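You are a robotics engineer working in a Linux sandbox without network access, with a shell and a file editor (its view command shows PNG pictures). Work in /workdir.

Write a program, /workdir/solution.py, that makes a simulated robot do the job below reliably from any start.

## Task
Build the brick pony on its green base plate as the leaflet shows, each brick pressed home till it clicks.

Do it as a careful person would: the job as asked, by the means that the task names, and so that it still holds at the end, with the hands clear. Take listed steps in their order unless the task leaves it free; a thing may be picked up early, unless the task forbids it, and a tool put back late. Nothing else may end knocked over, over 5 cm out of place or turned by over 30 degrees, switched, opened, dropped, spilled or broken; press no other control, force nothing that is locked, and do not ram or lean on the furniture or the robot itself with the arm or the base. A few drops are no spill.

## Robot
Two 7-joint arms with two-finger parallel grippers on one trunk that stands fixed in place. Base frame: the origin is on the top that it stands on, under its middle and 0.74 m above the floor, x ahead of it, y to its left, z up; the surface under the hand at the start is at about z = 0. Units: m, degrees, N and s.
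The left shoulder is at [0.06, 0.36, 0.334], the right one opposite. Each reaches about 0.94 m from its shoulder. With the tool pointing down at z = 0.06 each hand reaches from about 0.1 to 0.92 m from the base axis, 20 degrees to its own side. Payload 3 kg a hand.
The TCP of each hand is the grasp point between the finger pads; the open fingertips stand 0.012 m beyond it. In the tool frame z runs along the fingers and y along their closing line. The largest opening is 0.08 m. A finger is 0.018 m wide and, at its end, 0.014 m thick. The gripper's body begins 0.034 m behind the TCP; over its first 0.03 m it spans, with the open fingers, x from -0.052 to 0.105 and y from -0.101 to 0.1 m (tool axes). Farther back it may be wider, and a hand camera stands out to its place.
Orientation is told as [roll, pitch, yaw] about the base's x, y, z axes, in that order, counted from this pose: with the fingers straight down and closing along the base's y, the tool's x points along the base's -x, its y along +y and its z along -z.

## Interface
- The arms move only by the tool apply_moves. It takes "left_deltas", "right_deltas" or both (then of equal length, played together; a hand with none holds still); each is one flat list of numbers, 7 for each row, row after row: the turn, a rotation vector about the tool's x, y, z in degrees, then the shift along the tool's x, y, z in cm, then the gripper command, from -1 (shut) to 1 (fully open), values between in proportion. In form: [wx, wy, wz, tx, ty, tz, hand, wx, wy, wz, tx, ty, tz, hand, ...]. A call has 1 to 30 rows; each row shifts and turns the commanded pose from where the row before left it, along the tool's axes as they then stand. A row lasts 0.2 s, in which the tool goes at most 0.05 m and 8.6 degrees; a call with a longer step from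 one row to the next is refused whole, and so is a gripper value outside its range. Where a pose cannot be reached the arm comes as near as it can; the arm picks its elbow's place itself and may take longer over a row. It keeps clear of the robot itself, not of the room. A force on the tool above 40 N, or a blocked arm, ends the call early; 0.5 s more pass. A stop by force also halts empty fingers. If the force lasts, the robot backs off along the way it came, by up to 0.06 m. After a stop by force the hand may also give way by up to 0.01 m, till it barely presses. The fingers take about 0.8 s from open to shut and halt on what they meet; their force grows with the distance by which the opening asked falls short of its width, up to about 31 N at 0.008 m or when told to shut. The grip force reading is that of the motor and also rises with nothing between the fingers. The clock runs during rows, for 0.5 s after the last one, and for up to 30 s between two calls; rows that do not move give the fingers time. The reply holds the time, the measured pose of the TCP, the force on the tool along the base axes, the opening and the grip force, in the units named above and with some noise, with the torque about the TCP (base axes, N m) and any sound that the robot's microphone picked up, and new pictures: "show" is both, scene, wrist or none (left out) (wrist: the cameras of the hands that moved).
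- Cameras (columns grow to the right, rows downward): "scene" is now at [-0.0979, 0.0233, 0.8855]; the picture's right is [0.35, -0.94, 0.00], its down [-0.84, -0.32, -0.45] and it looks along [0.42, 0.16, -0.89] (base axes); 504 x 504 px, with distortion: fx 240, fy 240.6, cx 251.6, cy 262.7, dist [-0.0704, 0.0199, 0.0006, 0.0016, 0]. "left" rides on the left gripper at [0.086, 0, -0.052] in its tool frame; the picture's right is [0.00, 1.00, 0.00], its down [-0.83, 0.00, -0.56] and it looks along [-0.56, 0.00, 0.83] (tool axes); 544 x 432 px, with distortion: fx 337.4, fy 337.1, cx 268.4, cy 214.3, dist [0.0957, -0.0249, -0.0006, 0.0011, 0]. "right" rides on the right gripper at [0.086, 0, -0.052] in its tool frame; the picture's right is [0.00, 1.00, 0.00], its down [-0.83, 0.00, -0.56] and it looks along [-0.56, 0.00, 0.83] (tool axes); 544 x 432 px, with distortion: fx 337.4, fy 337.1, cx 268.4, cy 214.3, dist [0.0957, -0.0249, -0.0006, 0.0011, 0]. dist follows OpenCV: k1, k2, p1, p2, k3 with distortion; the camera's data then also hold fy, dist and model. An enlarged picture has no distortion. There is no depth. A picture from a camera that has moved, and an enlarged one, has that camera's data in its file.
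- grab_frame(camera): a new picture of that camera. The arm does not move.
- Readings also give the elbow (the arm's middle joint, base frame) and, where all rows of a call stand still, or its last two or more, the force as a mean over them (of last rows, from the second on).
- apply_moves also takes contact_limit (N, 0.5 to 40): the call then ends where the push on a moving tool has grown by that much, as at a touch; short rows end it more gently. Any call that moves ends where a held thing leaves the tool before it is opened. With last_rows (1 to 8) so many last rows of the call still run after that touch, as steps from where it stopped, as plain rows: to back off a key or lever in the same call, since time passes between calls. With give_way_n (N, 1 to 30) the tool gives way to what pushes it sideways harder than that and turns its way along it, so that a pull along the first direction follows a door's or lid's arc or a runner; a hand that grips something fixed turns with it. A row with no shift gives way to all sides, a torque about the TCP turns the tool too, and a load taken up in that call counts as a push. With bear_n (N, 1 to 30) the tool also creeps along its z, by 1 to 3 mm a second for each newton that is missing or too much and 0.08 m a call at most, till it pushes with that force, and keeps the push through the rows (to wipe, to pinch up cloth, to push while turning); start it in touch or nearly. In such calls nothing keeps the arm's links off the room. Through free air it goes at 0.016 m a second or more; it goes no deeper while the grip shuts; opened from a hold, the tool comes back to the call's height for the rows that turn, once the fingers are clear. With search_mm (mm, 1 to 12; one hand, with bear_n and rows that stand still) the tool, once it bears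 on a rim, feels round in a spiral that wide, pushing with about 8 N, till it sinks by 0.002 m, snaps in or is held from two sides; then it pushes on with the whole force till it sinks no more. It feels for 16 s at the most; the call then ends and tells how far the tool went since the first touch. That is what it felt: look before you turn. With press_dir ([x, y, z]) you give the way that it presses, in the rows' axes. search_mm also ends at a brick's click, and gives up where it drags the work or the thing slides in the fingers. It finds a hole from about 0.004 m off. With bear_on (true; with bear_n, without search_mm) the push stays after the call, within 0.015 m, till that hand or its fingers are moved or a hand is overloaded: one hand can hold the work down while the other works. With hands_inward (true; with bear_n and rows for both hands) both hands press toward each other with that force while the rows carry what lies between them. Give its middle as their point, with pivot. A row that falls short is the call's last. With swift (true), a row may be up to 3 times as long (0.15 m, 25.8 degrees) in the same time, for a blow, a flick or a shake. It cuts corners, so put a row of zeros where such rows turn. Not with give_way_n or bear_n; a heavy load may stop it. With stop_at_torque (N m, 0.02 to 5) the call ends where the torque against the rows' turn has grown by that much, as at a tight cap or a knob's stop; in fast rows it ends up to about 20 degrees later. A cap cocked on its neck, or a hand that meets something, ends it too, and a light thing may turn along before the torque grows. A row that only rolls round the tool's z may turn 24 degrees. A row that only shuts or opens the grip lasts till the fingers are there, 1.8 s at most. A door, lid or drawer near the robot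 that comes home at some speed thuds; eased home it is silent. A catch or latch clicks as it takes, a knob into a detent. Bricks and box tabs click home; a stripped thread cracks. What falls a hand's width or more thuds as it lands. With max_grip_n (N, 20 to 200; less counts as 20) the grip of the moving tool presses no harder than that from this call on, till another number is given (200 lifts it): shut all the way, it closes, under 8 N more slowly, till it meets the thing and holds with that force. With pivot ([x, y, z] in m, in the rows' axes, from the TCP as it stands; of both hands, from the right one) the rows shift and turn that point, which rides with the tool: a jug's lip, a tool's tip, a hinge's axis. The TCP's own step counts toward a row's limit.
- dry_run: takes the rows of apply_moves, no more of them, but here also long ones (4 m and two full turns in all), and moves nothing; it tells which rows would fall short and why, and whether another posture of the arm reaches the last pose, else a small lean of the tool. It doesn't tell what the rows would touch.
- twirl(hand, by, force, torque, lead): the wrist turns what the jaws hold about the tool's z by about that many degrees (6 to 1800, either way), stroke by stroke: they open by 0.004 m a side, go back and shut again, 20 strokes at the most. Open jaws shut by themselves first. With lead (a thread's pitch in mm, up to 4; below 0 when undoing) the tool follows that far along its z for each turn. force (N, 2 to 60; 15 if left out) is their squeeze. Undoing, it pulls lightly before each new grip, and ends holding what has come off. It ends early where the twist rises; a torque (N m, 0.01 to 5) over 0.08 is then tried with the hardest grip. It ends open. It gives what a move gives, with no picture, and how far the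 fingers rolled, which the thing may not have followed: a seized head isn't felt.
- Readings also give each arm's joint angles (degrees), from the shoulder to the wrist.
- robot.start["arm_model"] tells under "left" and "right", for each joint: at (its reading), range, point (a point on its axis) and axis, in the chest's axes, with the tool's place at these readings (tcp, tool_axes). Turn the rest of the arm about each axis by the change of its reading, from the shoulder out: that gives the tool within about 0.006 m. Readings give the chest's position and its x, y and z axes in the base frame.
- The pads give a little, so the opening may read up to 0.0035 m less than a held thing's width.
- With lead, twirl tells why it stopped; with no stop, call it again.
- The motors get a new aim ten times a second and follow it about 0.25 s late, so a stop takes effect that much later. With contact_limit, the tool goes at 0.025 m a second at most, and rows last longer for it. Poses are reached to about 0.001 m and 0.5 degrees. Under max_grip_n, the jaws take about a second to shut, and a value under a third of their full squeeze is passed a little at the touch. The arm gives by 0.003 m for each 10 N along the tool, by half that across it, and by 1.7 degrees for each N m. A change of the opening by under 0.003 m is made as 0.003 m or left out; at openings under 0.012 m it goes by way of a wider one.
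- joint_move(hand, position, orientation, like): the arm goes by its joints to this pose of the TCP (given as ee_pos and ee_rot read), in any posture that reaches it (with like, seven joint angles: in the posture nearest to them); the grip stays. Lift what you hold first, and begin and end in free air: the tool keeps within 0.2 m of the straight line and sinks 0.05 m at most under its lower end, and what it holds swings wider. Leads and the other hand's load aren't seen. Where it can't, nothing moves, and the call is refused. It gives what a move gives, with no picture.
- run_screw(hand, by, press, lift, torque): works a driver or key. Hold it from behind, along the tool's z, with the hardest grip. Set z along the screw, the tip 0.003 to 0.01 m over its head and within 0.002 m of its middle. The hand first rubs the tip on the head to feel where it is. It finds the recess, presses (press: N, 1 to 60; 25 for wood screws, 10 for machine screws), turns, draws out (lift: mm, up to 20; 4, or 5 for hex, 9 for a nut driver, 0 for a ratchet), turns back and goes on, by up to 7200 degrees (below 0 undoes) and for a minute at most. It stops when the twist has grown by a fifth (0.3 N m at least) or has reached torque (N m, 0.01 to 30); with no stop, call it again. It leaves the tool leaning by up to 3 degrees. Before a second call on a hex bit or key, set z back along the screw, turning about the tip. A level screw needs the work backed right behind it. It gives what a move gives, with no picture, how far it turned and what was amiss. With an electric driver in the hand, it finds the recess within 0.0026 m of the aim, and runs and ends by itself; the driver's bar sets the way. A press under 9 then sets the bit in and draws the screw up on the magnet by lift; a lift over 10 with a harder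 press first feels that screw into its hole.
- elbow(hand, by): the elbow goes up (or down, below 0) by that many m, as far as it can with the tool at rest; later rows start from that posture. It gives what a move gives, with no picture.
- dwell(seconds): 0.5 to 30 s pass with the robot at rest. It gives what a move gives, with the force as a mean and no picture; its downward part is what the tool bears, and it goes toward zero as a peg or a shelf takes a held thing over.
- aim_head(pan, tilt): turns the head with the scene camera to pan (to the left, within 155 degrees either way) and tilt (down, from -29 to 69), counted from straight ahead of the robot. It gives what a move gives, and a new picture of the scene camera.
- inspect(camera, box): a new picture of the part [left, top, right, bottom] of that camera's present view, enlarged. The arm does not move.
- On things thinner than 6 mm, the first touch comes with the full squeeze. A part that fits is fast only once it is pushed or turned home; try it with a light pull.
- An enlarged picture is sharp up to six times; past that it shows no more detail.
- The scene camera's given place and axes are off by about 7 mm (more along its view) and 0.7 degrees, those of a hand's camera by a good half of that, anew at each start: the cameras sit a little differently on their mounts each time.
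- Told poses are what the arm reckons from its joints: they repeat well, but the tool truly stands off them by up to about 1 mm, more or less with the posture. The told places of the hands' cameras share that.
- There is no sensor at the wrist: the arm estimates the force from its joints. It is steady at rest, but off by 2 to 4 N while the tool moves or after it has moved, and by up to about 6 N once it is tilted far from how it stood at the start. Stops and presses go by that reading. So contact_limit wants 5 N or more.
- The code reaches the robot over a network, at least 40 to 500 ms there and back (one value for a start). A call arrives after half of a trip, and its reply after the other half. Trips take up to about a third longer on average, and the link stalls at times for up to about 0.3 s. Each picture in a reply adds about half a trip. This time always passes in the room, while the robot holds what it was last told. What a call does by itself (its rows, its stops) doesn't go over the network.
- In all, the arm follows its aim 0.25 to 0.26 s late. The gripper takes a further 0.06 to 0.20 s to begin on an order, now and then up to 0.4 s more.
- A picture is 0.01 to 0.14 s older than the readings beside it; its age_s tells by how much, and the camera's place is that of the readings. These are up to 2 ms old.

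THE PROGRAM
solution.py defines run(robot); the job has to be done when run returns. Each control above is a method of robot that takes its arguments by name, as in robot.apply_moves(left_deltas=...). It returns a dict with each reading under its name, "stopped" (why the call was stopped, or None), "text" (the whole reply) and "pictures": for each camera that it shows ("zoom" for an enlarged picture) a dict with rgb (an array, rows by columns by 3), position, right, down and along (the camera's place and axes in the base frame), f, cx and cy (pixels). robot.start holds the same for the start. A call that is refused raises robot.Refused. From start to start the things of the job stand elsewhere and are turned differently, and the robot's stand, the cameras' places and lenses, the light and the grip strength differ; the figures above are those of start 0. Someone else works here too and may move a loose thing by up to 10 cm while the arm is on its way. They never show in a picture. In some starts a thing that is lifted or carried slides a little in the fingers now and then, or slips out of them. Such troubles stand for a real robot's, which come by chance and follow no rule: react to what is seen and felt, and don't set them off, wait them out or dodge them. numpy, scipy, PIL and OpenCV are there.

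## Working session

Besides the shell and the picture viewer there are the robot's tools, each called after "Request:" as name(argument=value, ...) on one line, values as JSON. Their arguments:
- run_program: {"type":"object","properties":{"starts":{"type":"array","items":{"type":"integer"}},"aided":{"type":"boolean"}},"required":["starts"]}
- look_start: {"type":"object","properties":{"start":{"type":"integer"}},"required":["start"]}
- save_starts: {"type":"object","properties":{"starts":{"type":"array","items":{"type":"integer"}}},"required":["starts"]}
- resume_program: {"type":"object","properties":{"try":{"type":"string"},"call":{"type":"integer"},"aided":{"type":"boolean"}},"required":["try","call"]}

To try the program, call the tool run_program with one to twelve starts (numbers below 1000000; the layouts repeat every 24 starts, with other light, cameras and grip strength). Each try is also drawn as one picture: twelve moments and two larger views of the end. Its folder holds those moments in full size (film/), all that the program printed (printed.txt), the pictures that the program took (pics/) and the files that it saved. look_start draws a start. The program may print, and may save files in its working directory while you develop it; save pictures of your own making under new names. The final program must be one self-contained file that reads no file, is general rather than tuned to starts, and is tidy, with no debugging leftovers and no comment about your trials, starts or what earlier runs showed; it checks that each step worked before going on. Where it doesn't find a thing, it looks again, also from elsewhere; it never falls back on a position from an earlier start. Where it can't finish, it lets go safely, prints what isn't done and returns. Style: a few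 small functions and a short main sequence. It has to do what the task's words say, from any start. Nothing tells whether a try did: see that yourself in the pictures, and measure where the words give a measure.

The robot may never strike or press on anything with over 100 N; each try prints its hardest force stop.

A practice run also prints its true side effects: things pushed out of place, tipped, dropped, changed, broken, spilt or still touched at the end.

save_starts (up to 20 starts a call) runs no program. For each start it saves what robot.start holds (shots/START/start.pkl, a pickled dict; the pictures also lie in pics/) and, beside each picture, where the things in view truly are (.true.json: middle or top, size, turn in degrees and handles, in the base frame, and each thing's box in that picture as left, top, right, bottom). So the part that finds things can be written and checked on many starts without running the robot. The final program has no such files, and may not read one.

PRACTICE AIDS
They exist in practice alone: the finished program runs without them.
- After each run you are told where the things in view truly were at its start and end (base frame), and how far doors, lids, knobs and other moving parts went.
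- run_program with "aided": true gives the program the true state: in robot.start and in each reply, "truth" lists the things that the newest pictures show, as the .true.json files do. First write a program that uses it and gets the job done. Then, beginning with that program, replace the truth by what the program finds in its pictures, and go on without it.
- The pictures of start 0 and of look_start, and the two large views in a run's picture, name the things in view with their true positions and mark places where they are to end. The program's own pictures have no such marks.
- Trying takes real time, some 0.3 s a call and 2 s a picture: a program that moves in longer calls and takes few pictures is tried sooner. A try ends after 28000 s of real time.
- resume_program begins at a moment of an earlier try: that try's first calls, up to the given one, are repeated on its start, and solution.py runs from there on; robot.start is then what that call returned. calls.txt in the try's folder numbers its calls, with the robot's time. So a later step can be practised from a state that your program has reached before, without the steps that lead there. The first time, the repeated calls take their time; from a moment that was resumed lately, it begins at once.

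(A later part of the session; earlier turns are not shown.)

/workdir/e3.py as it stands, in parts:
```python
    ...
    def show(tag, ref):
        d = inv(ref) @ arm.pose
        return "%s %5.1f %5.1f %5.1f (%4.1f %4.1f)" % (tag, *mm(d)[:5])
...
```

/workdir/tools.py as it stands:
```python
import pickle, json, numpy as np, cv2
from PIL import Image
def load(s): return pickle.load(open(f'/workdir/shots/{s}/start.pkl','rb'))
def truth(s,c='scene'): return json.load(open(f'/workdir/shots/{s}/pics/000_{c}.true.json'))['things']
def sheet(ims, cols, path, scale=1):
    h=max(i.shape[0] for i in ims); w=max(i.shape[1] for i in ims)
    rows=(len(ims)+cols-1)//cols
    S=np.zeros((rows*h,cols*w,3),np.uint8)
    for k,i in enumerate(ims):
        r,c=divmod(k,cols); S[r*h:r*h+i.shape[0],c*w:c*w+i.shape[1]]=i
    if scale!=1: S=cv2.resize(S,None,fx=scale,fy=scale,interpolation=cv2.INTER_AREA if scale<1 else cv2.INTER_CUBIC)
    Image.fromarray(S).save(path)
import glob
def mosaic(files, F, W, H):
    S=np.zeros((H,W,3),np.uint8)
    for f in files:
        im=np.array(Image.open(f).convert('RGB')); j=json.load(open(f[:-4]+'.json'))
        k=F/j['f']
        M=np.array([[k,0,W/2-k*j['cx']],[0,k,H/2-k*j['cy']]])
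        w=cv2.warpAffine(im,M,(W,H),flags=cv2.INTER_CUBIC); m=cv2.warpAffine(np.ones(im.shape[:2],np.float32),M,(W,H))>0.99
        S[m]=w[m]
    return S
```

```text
truly, at the end (base frame, m): green base plate middle [0.412, -0.108, 0.005], turned -4.0 degrees; orange round brick middle [0.351, -0.072, 0.018], turned -4.0 degrees; red round brick middle [0.474, -0.144, 0.018], turned 176.0 degrees; brown two-by-two brick middle [0.38, -0.106, 0.018], turned 176.0 degrees; white two-by-two brick middle [0.38, -0.106, 0.037], turned -94.0 degrees; white two-by-six brick middle [0.412, -0.108, 0.057], turned 176.0 degrees; white two-by-three brick middle [0.452, -0.11, 0.076], turned -4.0 degrees; pink two-by-two sloped brick middle [0.476, -0.112, 0.095], turned -4.0 degrees; white one-by-two brick middle [0.372, -0.106, 0.133], turned 86.0 degrees; white two-by-two sloped brick middle [0.348, -0.104, 0.133], turned 176.0 degrees; pink two-by-two building plate middle [0.38, -0.106, 0.146], turned -94.0 degrees; white round brick middle [0.372, -0.114, 0.159], turned 111.0 degrees
4]
[113 1157] === step 19 white peg
[114 1157] pick white peg 0 right [231.56 193.03  18.     0.    -0.   119.61] hold [  0.   0.  18.   0.   0. -90.]
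[115 1164] piece [-1.96  0.48  0.   -0.   -0.   -1.32] 0.63
[115 1164] colours {'white': 0.22}
[115 1168] grip 0.0148 [-0.4  -0.58 -0.4   0.1   0.1   0.31] [-0.89  0.04  0.3 ]
[116 1174] held [-0.24 -1.1   0.58 -0.    0.04  0.  ] 0.68
[116 1174] plate [-0.02 -0.18  1.13 -0.28  0.25  0.19] 0.76 near [0.06 0.04 0.1 ] 0.77
[117 1178] plate [ 0.21  0.19  1.32 -0.3   0.2  -0.  ] 0.78 near [0.05 0.03 0.07] 0.75
[117 1182]   miss 3 [-0.07 -0.01  0.07] 0.00 [ 0.26 -0.18] [ 0.1 -1.1  0.1]
[117 1183]   push [-0.18 -0.14  2.43  0.26 -0.18 -0.37] [-0.5 -1.4  2.5]
[117 1184]   push [-0.08 -0.13  2.33  0.26 -0.18 -0.37] [-0.6 -1.6  3.2]
[117 1185]   push [-0.18 -0.03  1.13  0.26 -0.18 -0.37] [-0.7 -1.8  4.2]
[117 1186]   push [-0.07 -0.02  0.33  0.26 -0.18 -0.37] [-0.7 -1.7  3.9]
[117 1187] told ['heard: click']
[117 1187]   push [-0.16 -0.12 -0.47  0.26 -0.18 -0.37] [-1.1 -1.8  4.1]
[117 1188] seen 0 [-1.29 -1.83  4.02]
[119 1201] plate seen [ 414.33 -108.65    1.54   -0.39    0.23  176.13] 0.7669112467986 0.4328620266220074
[119 1217] elbow 0.021 [-39.6 -42.8 -29.2] [-55.6 -38.6 -16.3] [-75.17 -37.32  -0.  ] [ 0.15  0.17 -0.2 ] 1.2
done 20 0 ................................................................................................................................................................................................................................................................................................................................................................................................................................................................................................................................................................................................................................................................................................................................................................................................................................................................................................................................................................................................................................................................................................................................................................................................................................................

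start 28: the program ran to its end; ended at 1670 s after 916 calls; force stops 0; side effects: none; picture: runs/023_start28/film.png
truly, at the start (base frame, m): green base plate middle [0.297, -0.187, 0.005], turned -78.0 degrees; orange round brick middle [0.45, 0.111, 0.012], turned -92.0 degrees; red round brick middle [0.241, -0.06, 0.012], turned 167.0 degrees; brown two-by-two brick middle [0.181, 0.086, 0.012], turned 165.0 degrees; brown two-by-two brick middle [0.241, 0.307, 0.012], turned 29.0 degrees; white two-by-two brick middle [0.307, -0.449, 0.012], turned 81.0 degrees; white two-by-three brick middle [0.304, -0.04, 0.012], turned -142.0 degrees; blue two-by-two brick middle [0.282, -0.546, 0.012], turned -161.0 degrees; white two-by-two brick middle [0.361, 0.313, 0.012], turned -112.0 degrees; pink two-by-two sloped brick middle [0.308, -0.322, 0.012], turned -6.0 degrees; yellow two-by-two building tile middle [0.438, -0.158, 0.003], turned -172.0 degrees; white two-by-two brick middle [0.455, -0.036, 0.012], turned -59.0 degrees; white two-by-three brick middle [0.355, 0.048, 0.012], turned -171.0 degrees; pink two-by-two sloped brick middle [0.07, -0.131, 0.012], turned 112.0 degrees; white one-by-two brick middle [0.387, 0.128, 0.012], turned 25.0 degrees; white two-by-two sloped brick middle [0.478, -0.478, 0.012], turned -25.0 degrees
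truly, at the end (base frame, m): green base plate middle [0.301, -0.197, 0.005], turned -77.0 degrees; orange round brick middle [0.318, -0.127, 0.018], turned -167.0 degrees; red round brick middle [0.284, -0.266, 0.018], turned -167.0 degrees; brown two-by-two brick middle [0.308, -0.228, 0.018], turned -167.0 degrees; brown two-by-two brick middle [0.294, -0.166, 0.018], turned 103.0 degrees; white two-by-two brick middle [0.293, -0.166, 0.076], turned 103.0 degrees; white two-by-two brick middle [0.293, -0.166, 0.095], turned -167.0 degrees; white two-by-six brick middle [0.301, -0.197, 0.057], turned -77.0 degrees; white two-by-three brick middle [0.292, -0.158, 0.114], turned -77.0 degrees; blue two-by-two brick middle [0.301, -0.197, 0.076], turned -77.0 degrees; white two-by-two brick middle [0.294, -0.166, 0.037], turned -167.0 degrees; pink two-by-two sloped brick middle [0.297, -0.181, 0.133], turned -77.0 degrees; yellow two-by-two building tile middle [0.301, -0.197, 0.087], turned 103.0 degrees; white two-by-two brick middle [0.308, -0.228, 0.037], turned -167.0 degrees; white two-by-three brick middle [0.309, -0.236, 0.076], turned 103.0 degrees; pink two-by-two sloped brick middle [0.315, -0.26, 0.095], turned -77.0 degrees
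026880545687
[133 1598] === step 19 white peg
[134 1598] pick white peg 0 left [ 340.     0.    18.     0.     0.  -142.1] hold [ 0.  0. 18.  0.  0. 90.]
[135 1616] piece [ 2.16  0.34  0.   -0.   -0.   -0.07] 0.67
[135 1616] colours {'white': 0.23}
[135 1620] grip 0.0148 [ 0.08 -0.56  0.3  -0.1  -0.1   0.07] [-0.29  0.41  0.44]
[136 1626] swung? [ 0.3  -0.21  0.13 -0.02  0.52  0.02] 0.65 0.65
[136 1626] held [ 0.01 -0.25  0.33 -0.01  0.04 -0.  ] 0.65
[136 1626] plate [-1.31  0.29  0.22 -0.11  0.23  0.13] 0.68 near [ 0.01  0.02 -0.01] 0.68
[137 1630] plate [ 0.16  0.39  0.09 -0.11  0.25  0.01] 0.70 near [ 0.    0.03 -0.05] 0.65
[137 1634]   miss 3 [ 0.28 -0.6   0.02] 0.00 [-0.09  0.13] [-1.2 -2.9  2. ]
[137 1635]   push [-0.48 -0.26  3.27 -0.19  0.13 -0.27] [-0.4  0.2  3.8]
[137 1636]   push [-0.82  0.06  2.37 -0.09  0.13 -0.26] [-0.5  0.9  5.2]
[137 1637]   push [-0.52 -0.01  1.58 -0.09  0.13 -0.26] [0.1 0.3 4.3]
[137 1638] told ['heard: click']
[137 1638]   push [-0.49  0.09  0.28 -0.09  0.13 -0.26] [-0.2  0.7  5.9]
[137 1639] seen 0 [-0.1  0.7  5.9]
[138 1650] plate seen [ 302.11 -195.99    0.07   -0.58   -0.13  103.19] 0.6432632595871182 0.32355148748010143
[138 1670] elbow 0.036 [-31.6 -46.7 -35.5] [-57.2 -38.6 -15.3] [-75.12 -37.33   0.01] [-0.17 -0.15  0.1 ] 1.4
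done 20 0 ................................................................................................................................................................................................................................................................................................................................................................................................................................................................................................................................................................................................................................................................................................................................................................................................................................................................................................................................................................................................................................................................................................................................................................................................................................................

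start 29: the program ran to its end; ended at 1510 s after 823 calls; force stops 1, the hardest at 40 N; side effects: none; picture: runs/023_start29/film.png
truly, at the start (base frame, m): green base plate middle [0.255, -0.028, 0.005], turned -63.0 degrees; orange round brick middle [0.476, 0.098, 0.012], turned -18.0 degrees; red round brick middle [0.366, 0.474, 0.012], turned -21.0 degrees; brown two-by-two brick middle [0.232, 0.178, 0.012], turned 45.0 degrees; brown two-by-two brick middle [0.441, 0.269, 0.012], turned 78.0 degrees; white two-by-two brick middle [0.405, -0.277, 0.012], turned 114.0 degrees; white two-by-two brick middle [0.308, -0.25, 0.012], turned 22.0 degrees; white two-by-six brick middle [0.251, -0.356, 0.012], turned 92.0 degrees; white two-by-three brick middle [0.369, 0.039, 0.012], turned 82.0 degrees; blue two-by-two brick middle [0.424, -0.207, 0.012], turned -58.0 degrees; white two-by-two brick middle [0.456, 0.004, 0.012], turned 174.0 degrees; pink two-by-two sloped brick middle [0.222, -0.264, 0.012], turned 22.0 degrees; yellow two-by-two building tile middle [0.337, -0.47, 0.003], turned 147.0 degrees; white two-by-two brick middle [0.496, 0.378, 0.012], turned -72.0 degrees; pink two-by-two sloped brick middle [0.085, -0.025, 0.012], turned -83.0 degrees; white one-by-two brick middle [0.403, 0.131, 0.012], turned -138.0 degrees
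truly, at the end (base frame, m): green base plate middle [0.258, -0.029, 0.005], turned -63.0 degrees; orange round brick middle [0.258, 0.043, 0.018], turned -63.0 degrees; red round brick middle [0.258, -0.1, 0.018], turned -153.0 degrees; brown two-by-two brick middle [0.273, -0.057, 0.018], turned 27.0 degrees; brown two-by-two brick middle [0.244, 0.0, 0.018], turned -153.0 degrees; white two-by-two brick middle [0.273, -0.057, 0.037], turned 117.0 degrees; white two-by-two brick middle [0.244, 0.0, 0.095], turned 27.0 degrees; white two-by-six brick middle [0.258, -0.029, 0.057], turned 117.0 degrees; white two-by-three brick middle [0.277, -0.064, 0.076], turned 117.0 degrees; blue two-by-two brick middle [0.259, -0.029, 0.076], turned -63.0 degrees; white two-by-two brick middle [0.244, 0.0, 0.037], turned -153.0 degrees; pink two-by-two sloped brick middle [0.287, -0.086, 0.095], turned -63.0 degrees; yellow two-by-two building tile middle [0.259, -0.029, 0.087], turned -153.0 degrees; white two-by-two brick middle [0.244, 0.0, 0.076], turned -153.0 degrees; white two-by-three brick middle [0.241, 0.007, 0.114], turned -63.0 degrees; pink two-by-two sloped brick middle [0.252, -0.014, 0.133], turned -63.0 degrees
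0.    78.38] hold [  0.   0.  18.   0.   0. -90.]
[142 1460] piece [-0.69  0.19 -0.    0.    0.    0.85] 0.72
[142 1460] colours {'white': 0.2}
[142 1465] grip 0.0149 [ 0.64 -0.05  1.   -0.3   0.1  -0.23] [ 0.56 -0.53 -0.53]
[143 1471] swung? [ 0.54 -0.29  0.26  0.03  1.19  0.04] 0.69 0.65
[143 1471] held [ 0.05 -0.31  0.55  0.02  0.13  0.  ] 0.65
[143 1471] plate [-0.18 -0.14  0.88  0.31  0.07  0.02] 0.73 near [ 0.04 -0.07  0.19] 0.71
[144 1475] plate [ 0.16 -0.13  0.52  0.21  0.04 -0.02] 0.74 near [-0.02 -0.45  0.1 ] 0.64
[144 1480]   miss 3 [ 0.52 -0.09  0.17] 0.00 [-0.1   0.17] [0.  0.5 0.8]
[144 1481]   push [ 0.07 -0.46  2.84 -0.1   0.17 -0.02] [-2.5  0.3  2.5]
[144 1482]   push [ 0.07 -0.46  2.84 -0.1   0.17 -0.02] [-2.5  0.3  2.6]
[144 1484]   push [ 0.05 -0.24  1.43 -0.1   0.27 -0.02] [-1.6  0.6  4.1]
[144 1485] told ['heard: click']
[144 1485]   push [ 0.36 -0.55 -0.06 -0.2   0.27 -0.02] [-0.7 -0.4  2.4]
[144 1486] seen 0 [-0.6  -0.43  2.41]
[145 1493] plate seen [259.56 -27.81   0.46   0.15  -0.02 117.22] 0.6705685006505034 0.3526021328873751
[145 1508] short [ 1.35  1.2  -2.59  0.2  -0.1   0.2 ] [0.47 0.13 0.11] [-43. -42. -26. 146. -18.  75.  17.]
[145 1510] elbow 0.017 [-42.9 -42.  -26.6] [-56.1 -38.9 -16. ] [-75.19 -37.34  -0.  ] [-0.15 -0.17  0.2 ] 1.3
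done 20 0 ................................................................................................................................................................................................................................................................................................................................................................................................................................................................................................................................................................................................................................................................................................................................................................................................................................................................................................................................................................................................................................................................................................................................................................................................................................................

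start 30: the program ran to its end; ended at 1645 s after 844 calls; force stops 0; side effects: none; picture: runs/023_start30/film.png
truly, at the start (base frame, m): green base plate middle [0.306, 0.141, 0.005], turned -92.0 degrees; orange round brick middle [0.235, 0.329, 0.012], turned -8.0 degrees; brown two-by-two brick middle [0.432, 0.059, 0.012], turned 96.0 degrees; white two-by-two brick middle [0.198, -0.285, 0.012], turned 116.0 degrees; white two-by-two brick middle [0.31, -0.266, 0.012], turned -163.0 degrees; white two-by-six brick middle [0.399, -0.185, 0.012], turned 23.0 degrees; white two-by-three brick middle [0.326, 0.415, 0.012], turned 34.0 degrees; blue two-by-two brick middle [0.263, -0.193, 0.012], turned -10.0 degrees; pink two-by-two sloped brick middle [0.283, -0.012, 0.012], turned 71.0 degrees; yellow two-by-two building tile middle [0.33, -0.101, 0.003], turned 82.0 degrees; white two-by-two brick middle [0.079, 0.14, 0.012], turned -115.0 degrees; white two-by-three brick middle [0.409, 0.144, 0.012], turned 77.0 degrees; pink two-by-two sloped brick middle [0.192, 0.153, 0.012], turned -130.0 degrees; white one-by-two brick middle [0.424, 0.4, 0.012], turned 79.0 degrees; white two-by-two sloped brick middle [0.161, -0.188, 0.012], turned -37.0 degrees; pink two-by-two building plate middle [0.434, -0.003, 0.005], turned 90.0 degrees
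truly, at the end (base frame, m): green base plate middle [0.303, 0.145, 0.005], turned -96.0 degrees; red round brick middle [0.264, 0.085, 0.018], turned 84.0 degrees; brown two-by-two brick middle [0.307, 0.177, 0.018], turned 84.0 degrees; brown two-by-two brick middle [0.3, 0.113, 0.018], turned 174.0 degrees; white two-by-two brick middle [0.307, 0.177, 0.076], turned -6.0 degrees; white two-by-two brick middle [0.3, 0.113, 0.037], turned 174.0 degrees; white two-by-six brick middle [0.303, 0.145, 0.057], turned 84.0 degrees; white two-by-three brick middle [0.308, 0.185, 0.114], turned -96.0 degrees; blue two-by-two brick middle [0.303, 0.145, 0.076], turned -6.0 degrees; white two-by-two brick middle [0.307, 0.177, 0.095], turned -96.0 degrees; pink two-by-two sloped brick middle [0.305, 0.161, 0.134], turned -96.0 degrees; yellow two-by-two building tile middle [0.303, 0.145, 0.087], turned 84.0 degrees; white two-by-two brick middle [0.307, 0.177, 0.037], turned -6.0 degrees; white two-by-three brick middle [0.299, 0.105, 0.076], turned -96.0 degrees; pink two-by-two sloped brick middle [0.296, 0.081, 0.095], turned -96.0 degrees; white one-by-two brick middle [0.308, 0.185, 0.133], turned 174.0 degrees
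1602] elbow 0.011 [25.9 23.2 42.9] [37.4 19.9 30.5] [66.47 17.28 -0.01] [0.1  0.01 0.2 ] 1.3
[127 1602] swung? [ 1.69 -0.31 -0.96  0.04  2.35  0.04] 0.59 0.58
[127 1602] held [ 0.91 -0.27 -0.5   0.    0.14  0.  ] 0.58
[127 1602] plate [-0.05 -0.07 -0.21  0.1   0.26  0.  ] 0.76 near [ 0.12 -0.04  0.18] 0.77
[128 1606] plate [ 0.2  -0.05 -0.02  0.16  0.21  0.01] 0.78 near [0.2  0.19 0.32] 0.81
[128 1609]   miss 1 [-0.35 -0.   -0.29] 0.00 [-0.26  0.05] [-0.7  0.4 -0.7]
[128 1610]   push [-0.17 -0.45  2.89 -0.26  0.05 -0.08] [-0.2 -1.2  0. ]
[128 1611]   push [-0.16 -0.55  2.69 -0.26  0.05 -0.08] [-0.4 -1.2  2.8]
[128 1612]   push [ 0.   -0.14  1.89 -0.26  0.05 -0.08] [-0.9 -1.9  3.9]
[128 1613]   push [ 0.04 -0.44  1.39 -0.26  0.05 -0.08] [-1.  -1.9  4.5]
[128 1614]   push [-0.07 -0.25  0.19 -0.26  0.05 -0.08] [-0.7 -2.   4.8]
[128 1615] told ['heard: click']
[128 1615]   push [-0.07 -0.26 -0.61 -0.26  0.05 -0.08] [-0.6 -2.1  4.9]
[128 1616] seen 0 [-0.5 -2.1  4.8]
[128 1626] elbow 0.010 [30.5 27.5 39.8] [38.5 25.1 30.1] [64.29 22.18 -0.01] [0.09 0.04 0.02] 1.3
[129 1626] plate seen [303.57 143.34   0.24  -0.07   0.4   83.7 ] 0.7603267401441944 0.4897868777235294
[129 1645] elbow 0.022 [-40.4 -43.4 -28.6] [-59.5 -38.7 -13.3] [-75.21 -37.35  -0.01] [-0.   -0.41  0.4 ] 1.4
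done 20 0 ................................................................................................................................................................................................................................................................................................................................................................................................................................................................................................................................................................................................................................................................................................................................................................................................................................................................................................................................................................................................................................................................................................................................................................................................................................................

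start 31: the program ran to its end; ended at 1430 s after 809 calls; force stops 0; side effects: none; picture: runs/023_start31/film.png
truly, at the start (base frame, m): green base plate middle [0.331, -0.252, 0.005], turned -97.0 degrees; orange round brick middle [0.436, 0.125, 0.012], turned -107.0 degrees; red round brick middle [0.094, -0.008, 0.012], turned -12.0 degrees; brown two-by-two brick middle [0.151, 0.154, 0.012], turned 57.0 degrees; brown two-by-two brick middle [0.321, 0.184, 0.012], turned -8.0 degrees; white two-by-two brick middle [0.043, -0.218, 0.012], turned 162.0 degrees; white two-by-six brick middle [0.197, -0.275, 0.012], turned 179.0 degrees; white two-by-three brick middle [0.218, 0.305, 0.012], turned 136.0 degrees; blue two-by-two brick middle [0.174, -0.364, 0.012], turned -93.0 degrees; white two-by-two brick middle [0.384, 0.081, 0.012], turned -175.0 degrees; pink two-by-two sloped brick middle [0.15, -0.091, 0.012], turned -6.0 degrees; yellow two-by-two building tile middle [0.189, -0.21, 0.003], turned 106.0 degrees; white two-by-two brick middle [0.374, 0.019, 0.012], turned 123.0 degrees; white two-by-three brick middle [0.216, -0.132, 0.012], turned -1.0 degrees; pink two-by-two sloped brick middle [0.419, -0.104, 0.012], turned -22.0 degrees; white one-by-two brick middle [0.282, 0.082, 0.012], turned 78.0 degrees
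truly, at the end (base frame, m): green base plate middle [0.39, -0.125, 0.005], turned -97.0 degrees; orange round brick middle [0.429, -0.066, 0.018], turned -97.0 degrees; red round brick middle [0.351, -0.185, 0.018], turned -7.0 degrees; brown two-by-two brick middle [0.394, -0.094, 0.018], turned -7.0 degrees; brown two-by-two brick middle [0.386, -0.157, 0.018], turned -7.0 degrees; white two-by-two brick middle [0.395, -0.094, 0.095], turned 173.0 degrees; white two-by-two brick middle [0.394, -0.094, 0.076], turned 173.0 degrees; white two-by-six brick middle [0.39, -0.125, 0.057], turned -97.0 degrees; white two-by-three brick middle [0.396, -0.086, 0.114], turned -97.0 degrees; blue two-by-two brick middle [0.391, -0.125, 0.076], turned -7.0 degrees; white two-by-two brick middle [0.394, -0.094, 0.037], turned 173.0 degrees; pink two-by-two sloped brick middle [0.393, -0.11, 0.133], turned -97.0 degrees; yellow two-by-two building tile middle [0.391, -0.125, 0.087], turned 83.0 degrees; white two-by-two brick middle [0.386, -0.157, 0.037], turned 83.0 degrees; white two-by-three brick middle [0.386, -0.165, 0.076], turned 83.0 degrees; pink two-by-two sloped brick middle [0.383, -0.189, 0.095], turned -97.0 degrees
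300.    20.    18.     0.     0.    -9.79] hold [  0.   0.  18.   0.   0. -90.]
[134 1384] piece [ 0.79  0.39  0.    0.   -0.   -0.89] 0.81
[134 1384] colours {'white': 0.24}
[134 1387] grip 0.015 [ 0.4   0.33  0.2   0.1  -0.4  -0.12] [-0.75  0.94  0.53]
[135 1392] swung? [ 0.36  0.13  0.37 -0.07  0.93 -0.05] 0.64 0.62
[135 1392] held [ 0.06  0.15  0.58 -0.02  0.12 -0.  ] 0.62
[135 1392] plate [-0.63  1.63  0.67  0.61  0.37 -0.49] 0.79 near [ 0.06 -0.09  0.08] 0.80
[136 1396] plate [ 0.3  -0.26  0.64  0.57  0.28  0.  ] 0.81 near [ 0.14 -0.14  0.07] 0.82
[136 1398]   miss 1 [ 0.05 -0.07  0.1 ] -0.00 [-0.11  0.19] [-0.8  1.5  1.2]
[136 1399]   push [ 0.02  0.28  2.8  -0.11  0.19  0.36] [-0.2  1.4  2.8]
[136 1400]   push [-0.06  0.16  1.9  -0.11  0.19  0.36] [-0.4  3.   5. ]
[136 1401]   push [ 0.15  0.08  1.01 -0.11  0.19  0.36] [-0.7  2.2  5. ]
[136 1402]   push [-0.04  0.05  0.5  -0.11  0.19  0.36] [-0.7  2.3  4.4]
[136 1403] told ['heard: click']
[136 1403]   push [-0.23 -0.08  0.1  -0.11  0.19  0.36] [-1.3  2.9  8. ]
[136 1404] seen 0 [-1.   2.   5.2]
[137 1412] plate seen [ 388.88 -126.07    0.78    0.51    0.21   82.97] 0.7171621005945998 0.409830245760411
[137 1430] elbow 0.030 [-35.1 -45.4 -32.8] [-57.8 -38.9 -14.9] [-75.19 -37.31  -0.  ] [-0.14 -0.24 -0.1 ] 1.4
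done 20 0 ................................................................................................................................................................................................................................................................................................................................................................................................................................................................................................................................................................................................................................................................................................................................................................................................................................................................................................................................................................................................................................................................................................................................................................................................................................................

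start 32: the program ran to its end; ended at 1489 s after 815 calls; force stops 0; side effects: none; picture: runs/023_start32/film.png
truly, at the start (base frame, m): green base plate middle [0.377, 0.176, 0.005], turned -6.0 degrees; orange round brick middle [0.219, 0.359, 0.012], turned -14.0 degrees; red round brick middle [0.457, 0.319, 0.012], turned 100.0 degrees; brown two-by-two brick middle [0.232, 0.289, 0.012], turned -81.0 degrees; brown two-by-two brick middle [0.332, 0.504, 0.012], turned 162.0 degrees; white two-by-two brick middle [0.239, 0.122, 0.012], turned -50.0 degrees; white two-by-two brick middle [0.431, 0.043, 0.012], turned -26.0 degrees; white two-by-six brick middle [0.273, -0.092, 0.012], turned -110.0 degrees; white two-by-three brick middle [0.284, 0.595, 0.012], turned -48.0 degrees; blue two-by-two brick middle [0.112, -0.237, 0.012], turned -7.0 degrees; white two-by-two brick middle [0.174, 0.26, 0.012], turned -124.0 degrees; pink two-by-two sloped brick middle [0.388, 0.451, 0.012], turned -85.0 degrees; yellow two-by-two building tile middle [0.154, 0.097, 0.003], turned -39.0 degrees; white two-by-three brick middle [0.35, 0.075, 0.012], turned 179.0 degrees; pink two-by-two sloped brick middle [0.319, 0.316, 0.012], turned 36.0 degrees; white one-by-two brick middle [0.316, 0.262, 0.012], turned -172.0 degrees
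truly, at the end (base frame, m): green base plate middle [0.382, 0.181, 0.005], turned -8.0 degrees; orange round brick middle [0.323, 0.221, 0.018], turned 82.0 degrees; red round brick middle [0.441, 0.141, 0.018], turned 82.0 degrees; brown two-by-two brick middle [0.35, 0.186, 0.018], turned 82.0 degrees; brown two-by-two brick middle [0.414, 0.177, 0.018], turned 82.0 degrees; white two-by-two brick middle [0.414, 0.177, 0.037], turned -98.0 degrees; white two-by-two brick middle [0.35, 0.186, 0.037], turned -8.0 degrees; white two-by-six brick middle [0.382, 0.181, 0.057], turned 172.0 degrees; white two-by-three brick middle [0.422, 0.176, 0.076], turned 172.0 degrees; blue two-by-two brick middle [0.382, 0.181, 0.076], turned 82.0 degrees; white two-by-two brick middle [0.351, 0.186, 0.095], turned 172.0 degrees; pink two-by-two sloped brick middle [0.446, 0.173, 0.095], turned -8.0 degrees; yellow two-by-two building tile middle [0.382, 0.181, 0.087], turned -8.0 degrees; white two-by-two brick middle [0.35, 0.186, 0.076], turned -8.0 degrees; white two-by-three brick middle [0.343, 0.187, 0.114], turned 172.0 degrees; pink two-by-two sloped brick middle [0.366, 0.184, 0.133], turned -8.0 degrees
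 0.  0. 90.]
[127 1443] piece [ 0.39  0.27 -0.   -0.   -0.    0.46] 0.79
[127 1443] colours {'white': 0.24}
[127 1447] grip 0.0149 [-0.21 -0.11  0.    0.1  -0.2  -0.15] [-0.28 -1.02 -0.14]
[128 1453] swung? [ 0.81  0.   -0.28 -0.03  1.    0.02] 0.58 0.55
[128 1453] held [ 0.45  0.   -0.03 -0.    0.13 -0.  ] 0.55
[128 1453] plate [ 1.24  2.27  0.43 -0.02 -0.11  0.72] 0.76 near [ 0.05 -0.04 -0.07] 0.73
[129 1456] plate [-0.41 -0.05  0.25 -0.03 -0.09  0.04] 0.76 near [ 0.07 -0.02 -0.  ] 0.71
[129 1459]   miss 1 [ 0.44  0.15 -0.12] 0.00 [-0.09 -0.04] [-1.4 -1.  -1. ]
[129 1460]   push [-0.59  0.18  2.92 -0.09 -0.04 -0.31] [-0.2 -0.4  0.1]
[129 1462]   push [-0.59  0.18  2.72 -0.09 -0.04 -0.31] [-0.6  0.   1.6]
[129 1463]   push [-0.6   0.28  1.92 -0.09 -0.04 -0.31] [-1.4 -0.5  3.8]
[129 1464]   push [-0.54  0.59  1.42 -0.09 -0.04 -0.31] [-1.6 -0.5  2.6]
[129 1465]   push [-0.51  0.39  0.42 -0.09 -0.04 -0.31] [-1.5 -0.2  3.5]
[129 1466] told ['heard: click']
[129 1466]   push [-0.64  0.38 -0.08 -0.09  0.06 -0.31] [-3.1 -0.1  6.8]
[129 1467] seen 0 [-2.2 -0.8  5. ]
[130 1475] plate seen [381.66 180.35   0.61   0.17  -0.21 172.4 ] 0.715018124908377 0.4384364792514527
[130 1488] elbow 0.008 [-50.5 -39.4 -20.5] [-58.2 -38.  -14.2] [-75.13 -37.36   0.01] [-0.05  0.19 -0.1 ] 1.2
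done 20 0 ................................................................................................................................................................................................................................................................................................................................................................................................................................................................................................................................................................................................................................................................................................................................................................................................................................................................................................................................................................................................................................................................................................................................................................................................................................................
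```

```bash
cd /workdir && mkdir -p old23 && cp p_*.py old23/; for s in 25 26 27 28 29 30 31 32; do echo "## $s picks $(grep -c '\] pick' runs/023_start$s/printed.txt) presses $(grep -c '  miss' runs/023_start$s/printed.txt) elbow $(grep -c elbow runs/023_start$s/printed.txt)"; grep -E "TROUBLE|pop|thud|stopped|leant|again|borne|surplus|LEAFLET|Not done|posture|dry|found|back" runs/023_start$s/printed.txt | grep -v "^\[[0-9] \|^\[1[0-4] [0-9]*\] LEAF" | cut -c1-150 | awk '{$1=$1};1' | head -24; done
```

```text
## 25 picks 31 presses 24 elbow 25
[19 149] found white 2x2 0 [486.43 474.49 -0. 0. -0. 74.16] 61
[20 159] LEAFLET [479. 58. 0. 0. 0. 0.75]
[26 230] told ['stopped in row 4 (left hand): the held thing left the tool; the commanded pose is now the measured one']
[26 230] TROUBLE the piece has slipped out of the fingers
[28 239] found orange round 0 [ 234.9 -122.69 0. -0. -0. 61.76] 43
[54 441] told ["stopped in row 7 (left hand): the force on the tool changed by as much as was asked; the commanded pose now lies on the row's line, as
[55 447] found white 2x6 0 [ 221.16 -101.87 0. -0. -0. 109.51] 162
[95 846] told ['stopped in row 4 (right hand): the held thing left the tool; the commanded pose is now the measured one']
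[95 846] TROUBLE the piece has slipped out of the fingers
[97 853] found white 1x2 2 [284.18 210.56 7.8 3.39 -90. 0. ] 36
[102 903] TROUBLE the white piece is not where it was
[104 912] found white 1x2 2 [282.84 211.15 7.8 3.33 -90. 0. ] 30
[112 1003] found white 1x2 0 [ 324.08 -123.06 0. 0. -0. 153.27] 47
[125 1150] told ['heard: thud', 'stopped in row 9 (right hand): the held thing left the tool; the commanded pose is now the measured one']
[125 1150] TROUBLE the piece has slipped out of the fingers
[128 1162] found white slope 5 [ 350.41 -106.59 15.47 -180. 40.8 129.49] 77
[134 1249] found white slope 0 [339.31 -83.77 0. -0. 0. 87.6 ] 57
## 26 picks 31 presses 21 elbow 20
[51 461] TROUBLE the white piece is not where it was
[53 472] found white 2x2 0 [ 197.79 -254.98 -0. 0. -0. 35.63] 82
[70 665] told ['stopped in row 8 (right hand): the force on the tool passed its limit at 40 N (the readings are from after the stop); the commanded po
[70 665] TROUBLE the right hand did not get to its place: stopped in row 8 (right hand): the force on the tool passed its limit at 40 N (the readings
[75 694] told ['stopped in row 8 (right hand): the force on the tool passed its limit at 40 N (the readings are from after the stop); the commanded po
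[75 694] TROUBLE the right hand did not get to its place: stopped in row 8 (right hand): the force on the tool passed its limit at 40 N (the readings
[80 723] told ['stopped in row 8 (right hand): the force on the tool passed its limit at 40 N (the readings are from after the stop); the commanded po
[80 723] TROUBLE the right hand did not get to its place: stopped in row 8 (right hand): the force on the tool passed its limit at 40 N (the readings
## 27 picks 30 presses 24 elbow 17
[40 415] posture right [ 8.7 10.7 2.2 154.4 74. 28.1 -148.3] [ -62.72 26.67 65.19 160.32 29.29 8.1 -117.69]
[75 729] dry left hand would fall short: row 9, 10, 11, 12, 13 (row 9: the arm would meet the robot's body; short by 0.048 m and 4.0 degrees; no clear
[75 729] fly back
[75 735] dry left hand would fall short: row 13 (row 13: the arm would meet the robot's body; short by 0.003 m and 0.0 degrees; another posture of the
[75 735] dry left hand would fall short: row 13 (row 13: the arm would meet the robot's body; short by 0.003 m and 0.0 degrees; another posture of the
[75 735] TROUBLE the left arm finds no clear way
## 28 picks 34 presses 28 elbow 40
[43 464] posture right [ -3.5 7.6 -65.6 165.5 58.2 39.6 -167.5] [ -95.64 2.74 23.67 166.82 48.51 33. -161.19]
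[44 486] posture right [ 35.6 18.4 30.7 144.8 114.3 8.1 -150.5] [ -2.54 35.99 60.73 159.32 27.37 -19.45 -80.47]
[65 778] dry left hand would fall short: row 12, 13 (row 12: the arm would meet the other arm; short by 0.008 m and 0.0 degrees; no clear posture reac
[65 778] fly back
[65 785] dry left hand would fall short: row 10 (row 10: the arm would meet the other arm; short by 0.035 m and 2.0 degrees; no clear posture reaches
[65 785] dry left hand would fall short: row 10 (row 10: the arm would meet the other arm; short by 0.035 m and 2.0 degrees; no clear posture reaches
[65 785] TROUBLE the left arm finds no clear way
[75 883] TROUBLE the fingers missed the yellow piece
[77 892] found yellow tile 0 [ 394.46 -195.78 -0. -0. 0. 11.41] 30
[131 1571] TROUBLE the piece did not click
## 29 picks 34 presses 24 elbow 20
[22 210] told ['stopped in row 9 (left hand): the held thing left the tool; the commanded pose is now the measured one']
[22 210] TROUBLE the piece has slipped out of the fingers
[24 218] found brown 2x2 1 [ 417.53 185.66 23.3 -180. -0. -161.74] 54
[33 334] found brown 2x2 2 [292.9 147.73 15.8 33.51 -90. 0. ] 9
[36 350] TROUBLE the brown piece is not where it was
[38 360] found brown 2x2 2 [387.3 182.28 15.8 30.32 -90. 0. ] 26
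[42 400] told ["stopped in row 5 (right hand): the force on the tool changed by as much as was asked; the commanded pose now lies on the row's line, a
[43 407] found brown 2x2 0 [272.43 145.33 -0. -0. 0. 79.17] 49
[58 541] dry left hand would fall short: row 1 (row 1: the arm would meet the robot's body; short by 0.009 m and 0.0 degrees; no clear posture reaches
[58 541] TROUBLE the white piece has to be taken another way
[70 669] told ['stopped in row 1 (right hand): the force on the tool passed its limit at 40 N (the readings are from after the stop); the commanded po
[86 839] told ['stopped in row 4 (right hand): the held thing left the tool; the commanded pose is now the measured one']
[86 839] TROUBLE the piece has slipped out of the fingers
[88 847] found yellow tile 0 [ 347.98 -478.11 -0. -0. 0. 57.82] 28
## 30 picks 34 presses 22 elbow 39
[20 202] TROUBLE the orange piece is not where it was
[22 211] found orange round 0 [266.56 247.81 0. 0. 0. 85.2 ] 52
[101 1261] TROUBLE the left hand did not get to its place: None
[104 1270] dry left hand would fall short: row 23, 24, 25, 26, 27 (row 23: the arm would meet the robot's body; short by 0.005 m and 3.0 degrees; no c
[104 1270] fly back
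[104 1280] dry left hand would fall short: row 23, 24, 25, 26, 27 (row 23: the arm would meet the robot's body; short by 0.006 m and 5.0 degrees; no c
[104 1280] dry left hand would fall short: row 23, 24, 25, 26, 27 (row 23: the arm would meet the robot's body; short by 0.006 m and 5.0 degrees; no c
[104 1280] TROUBLE the left arm finds no clear way
## 31 picks 32 presses 23 elbow 30
[12 97] surplus ('white', 'peg') [336.1 537.81 -0. -0. 0. 0.34] 2
[13 112] surplus ('white', 'peg') [ 97.62 -117.14 0. 0. 0. -0.63] 6
[14 123] surplus ('white', 'peg') [210.37 199.07 0. -0. -0. -0.72] 14
[15 129] LEAFLET [ 508. -288. 0. 0. 0. 8.25]
[16 159] told ['stopped in row 12 (left hand): the held thing left the tool; the commanded pose is now the measured one']
[16 159] TROUBLE the piece has slipped out of the fingers
[17 162] surplus ('white', 'peg') [334.81 536.58 0. -0. 0. 0.19] 3
[18 169] surplus ('white', 'peg') [ 97.36 -118.06 0. 0. -0. -0.55] 17
[19 178] surplus ('white', 'peg') [211.06 199.63 0. -0. 0. -2.26] 24
[21 189] found pink slope 0 [282.46 -39.63 -0. -0. -0. -22.07] 61
[26 276] TROUBLE the red piece is not where it was
[27 280] surplus ('white', 'peg') [334.96 536.5 -0. 0. 0. 0.5 ] 3
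[28 298] surplus ('white', 'peg') [ 97.5 -118.03 0. 0. -0. -1.33] 14
[29 310] surplus ('white', 'peg') [211.05 199.54 0. 0. 0. -2.77] 24
[31 321] found red round 0 [93.95 -8.06 0. -0. 0. 77.36] 50
[119 1231] posture right [ -15.9 49.7 69. 146.2 -113.9 55.2 119. ] [119.64 35.6 -56.26 153.71 -27.5 -15.94 79.65]
## 32 picks 34 presses 22 elbow 25
[88 954] TROUBLE the white piece is not where it was
[90 962] found white 1x2 0 [302.06 21.17 0. -0. -0. 87.81] 40
```

```bash
cd /workdir && export OMP_NUM_THREADS=1 && cat > last.py <<'E'
import sys,glob,pickle,cv2
from tools import sheet
ims=[]
for d in sorted(glob.glob(f'runs/{sys.argv[1]}_start*')):
    im=pickle.load(open(sorted(glob.glob(d+'/k*.pkl'))[-1],'rb'))['picture']['rgb'][40:340,112:432].copy()
    cv2.putText(im,d.split('start')[1],(4,18),0,0.6,(255,0,0),2); ims.append(im)
sheet(ims,4,'v/show.png')
E
python last.py 023
```

```text
(no output)
```

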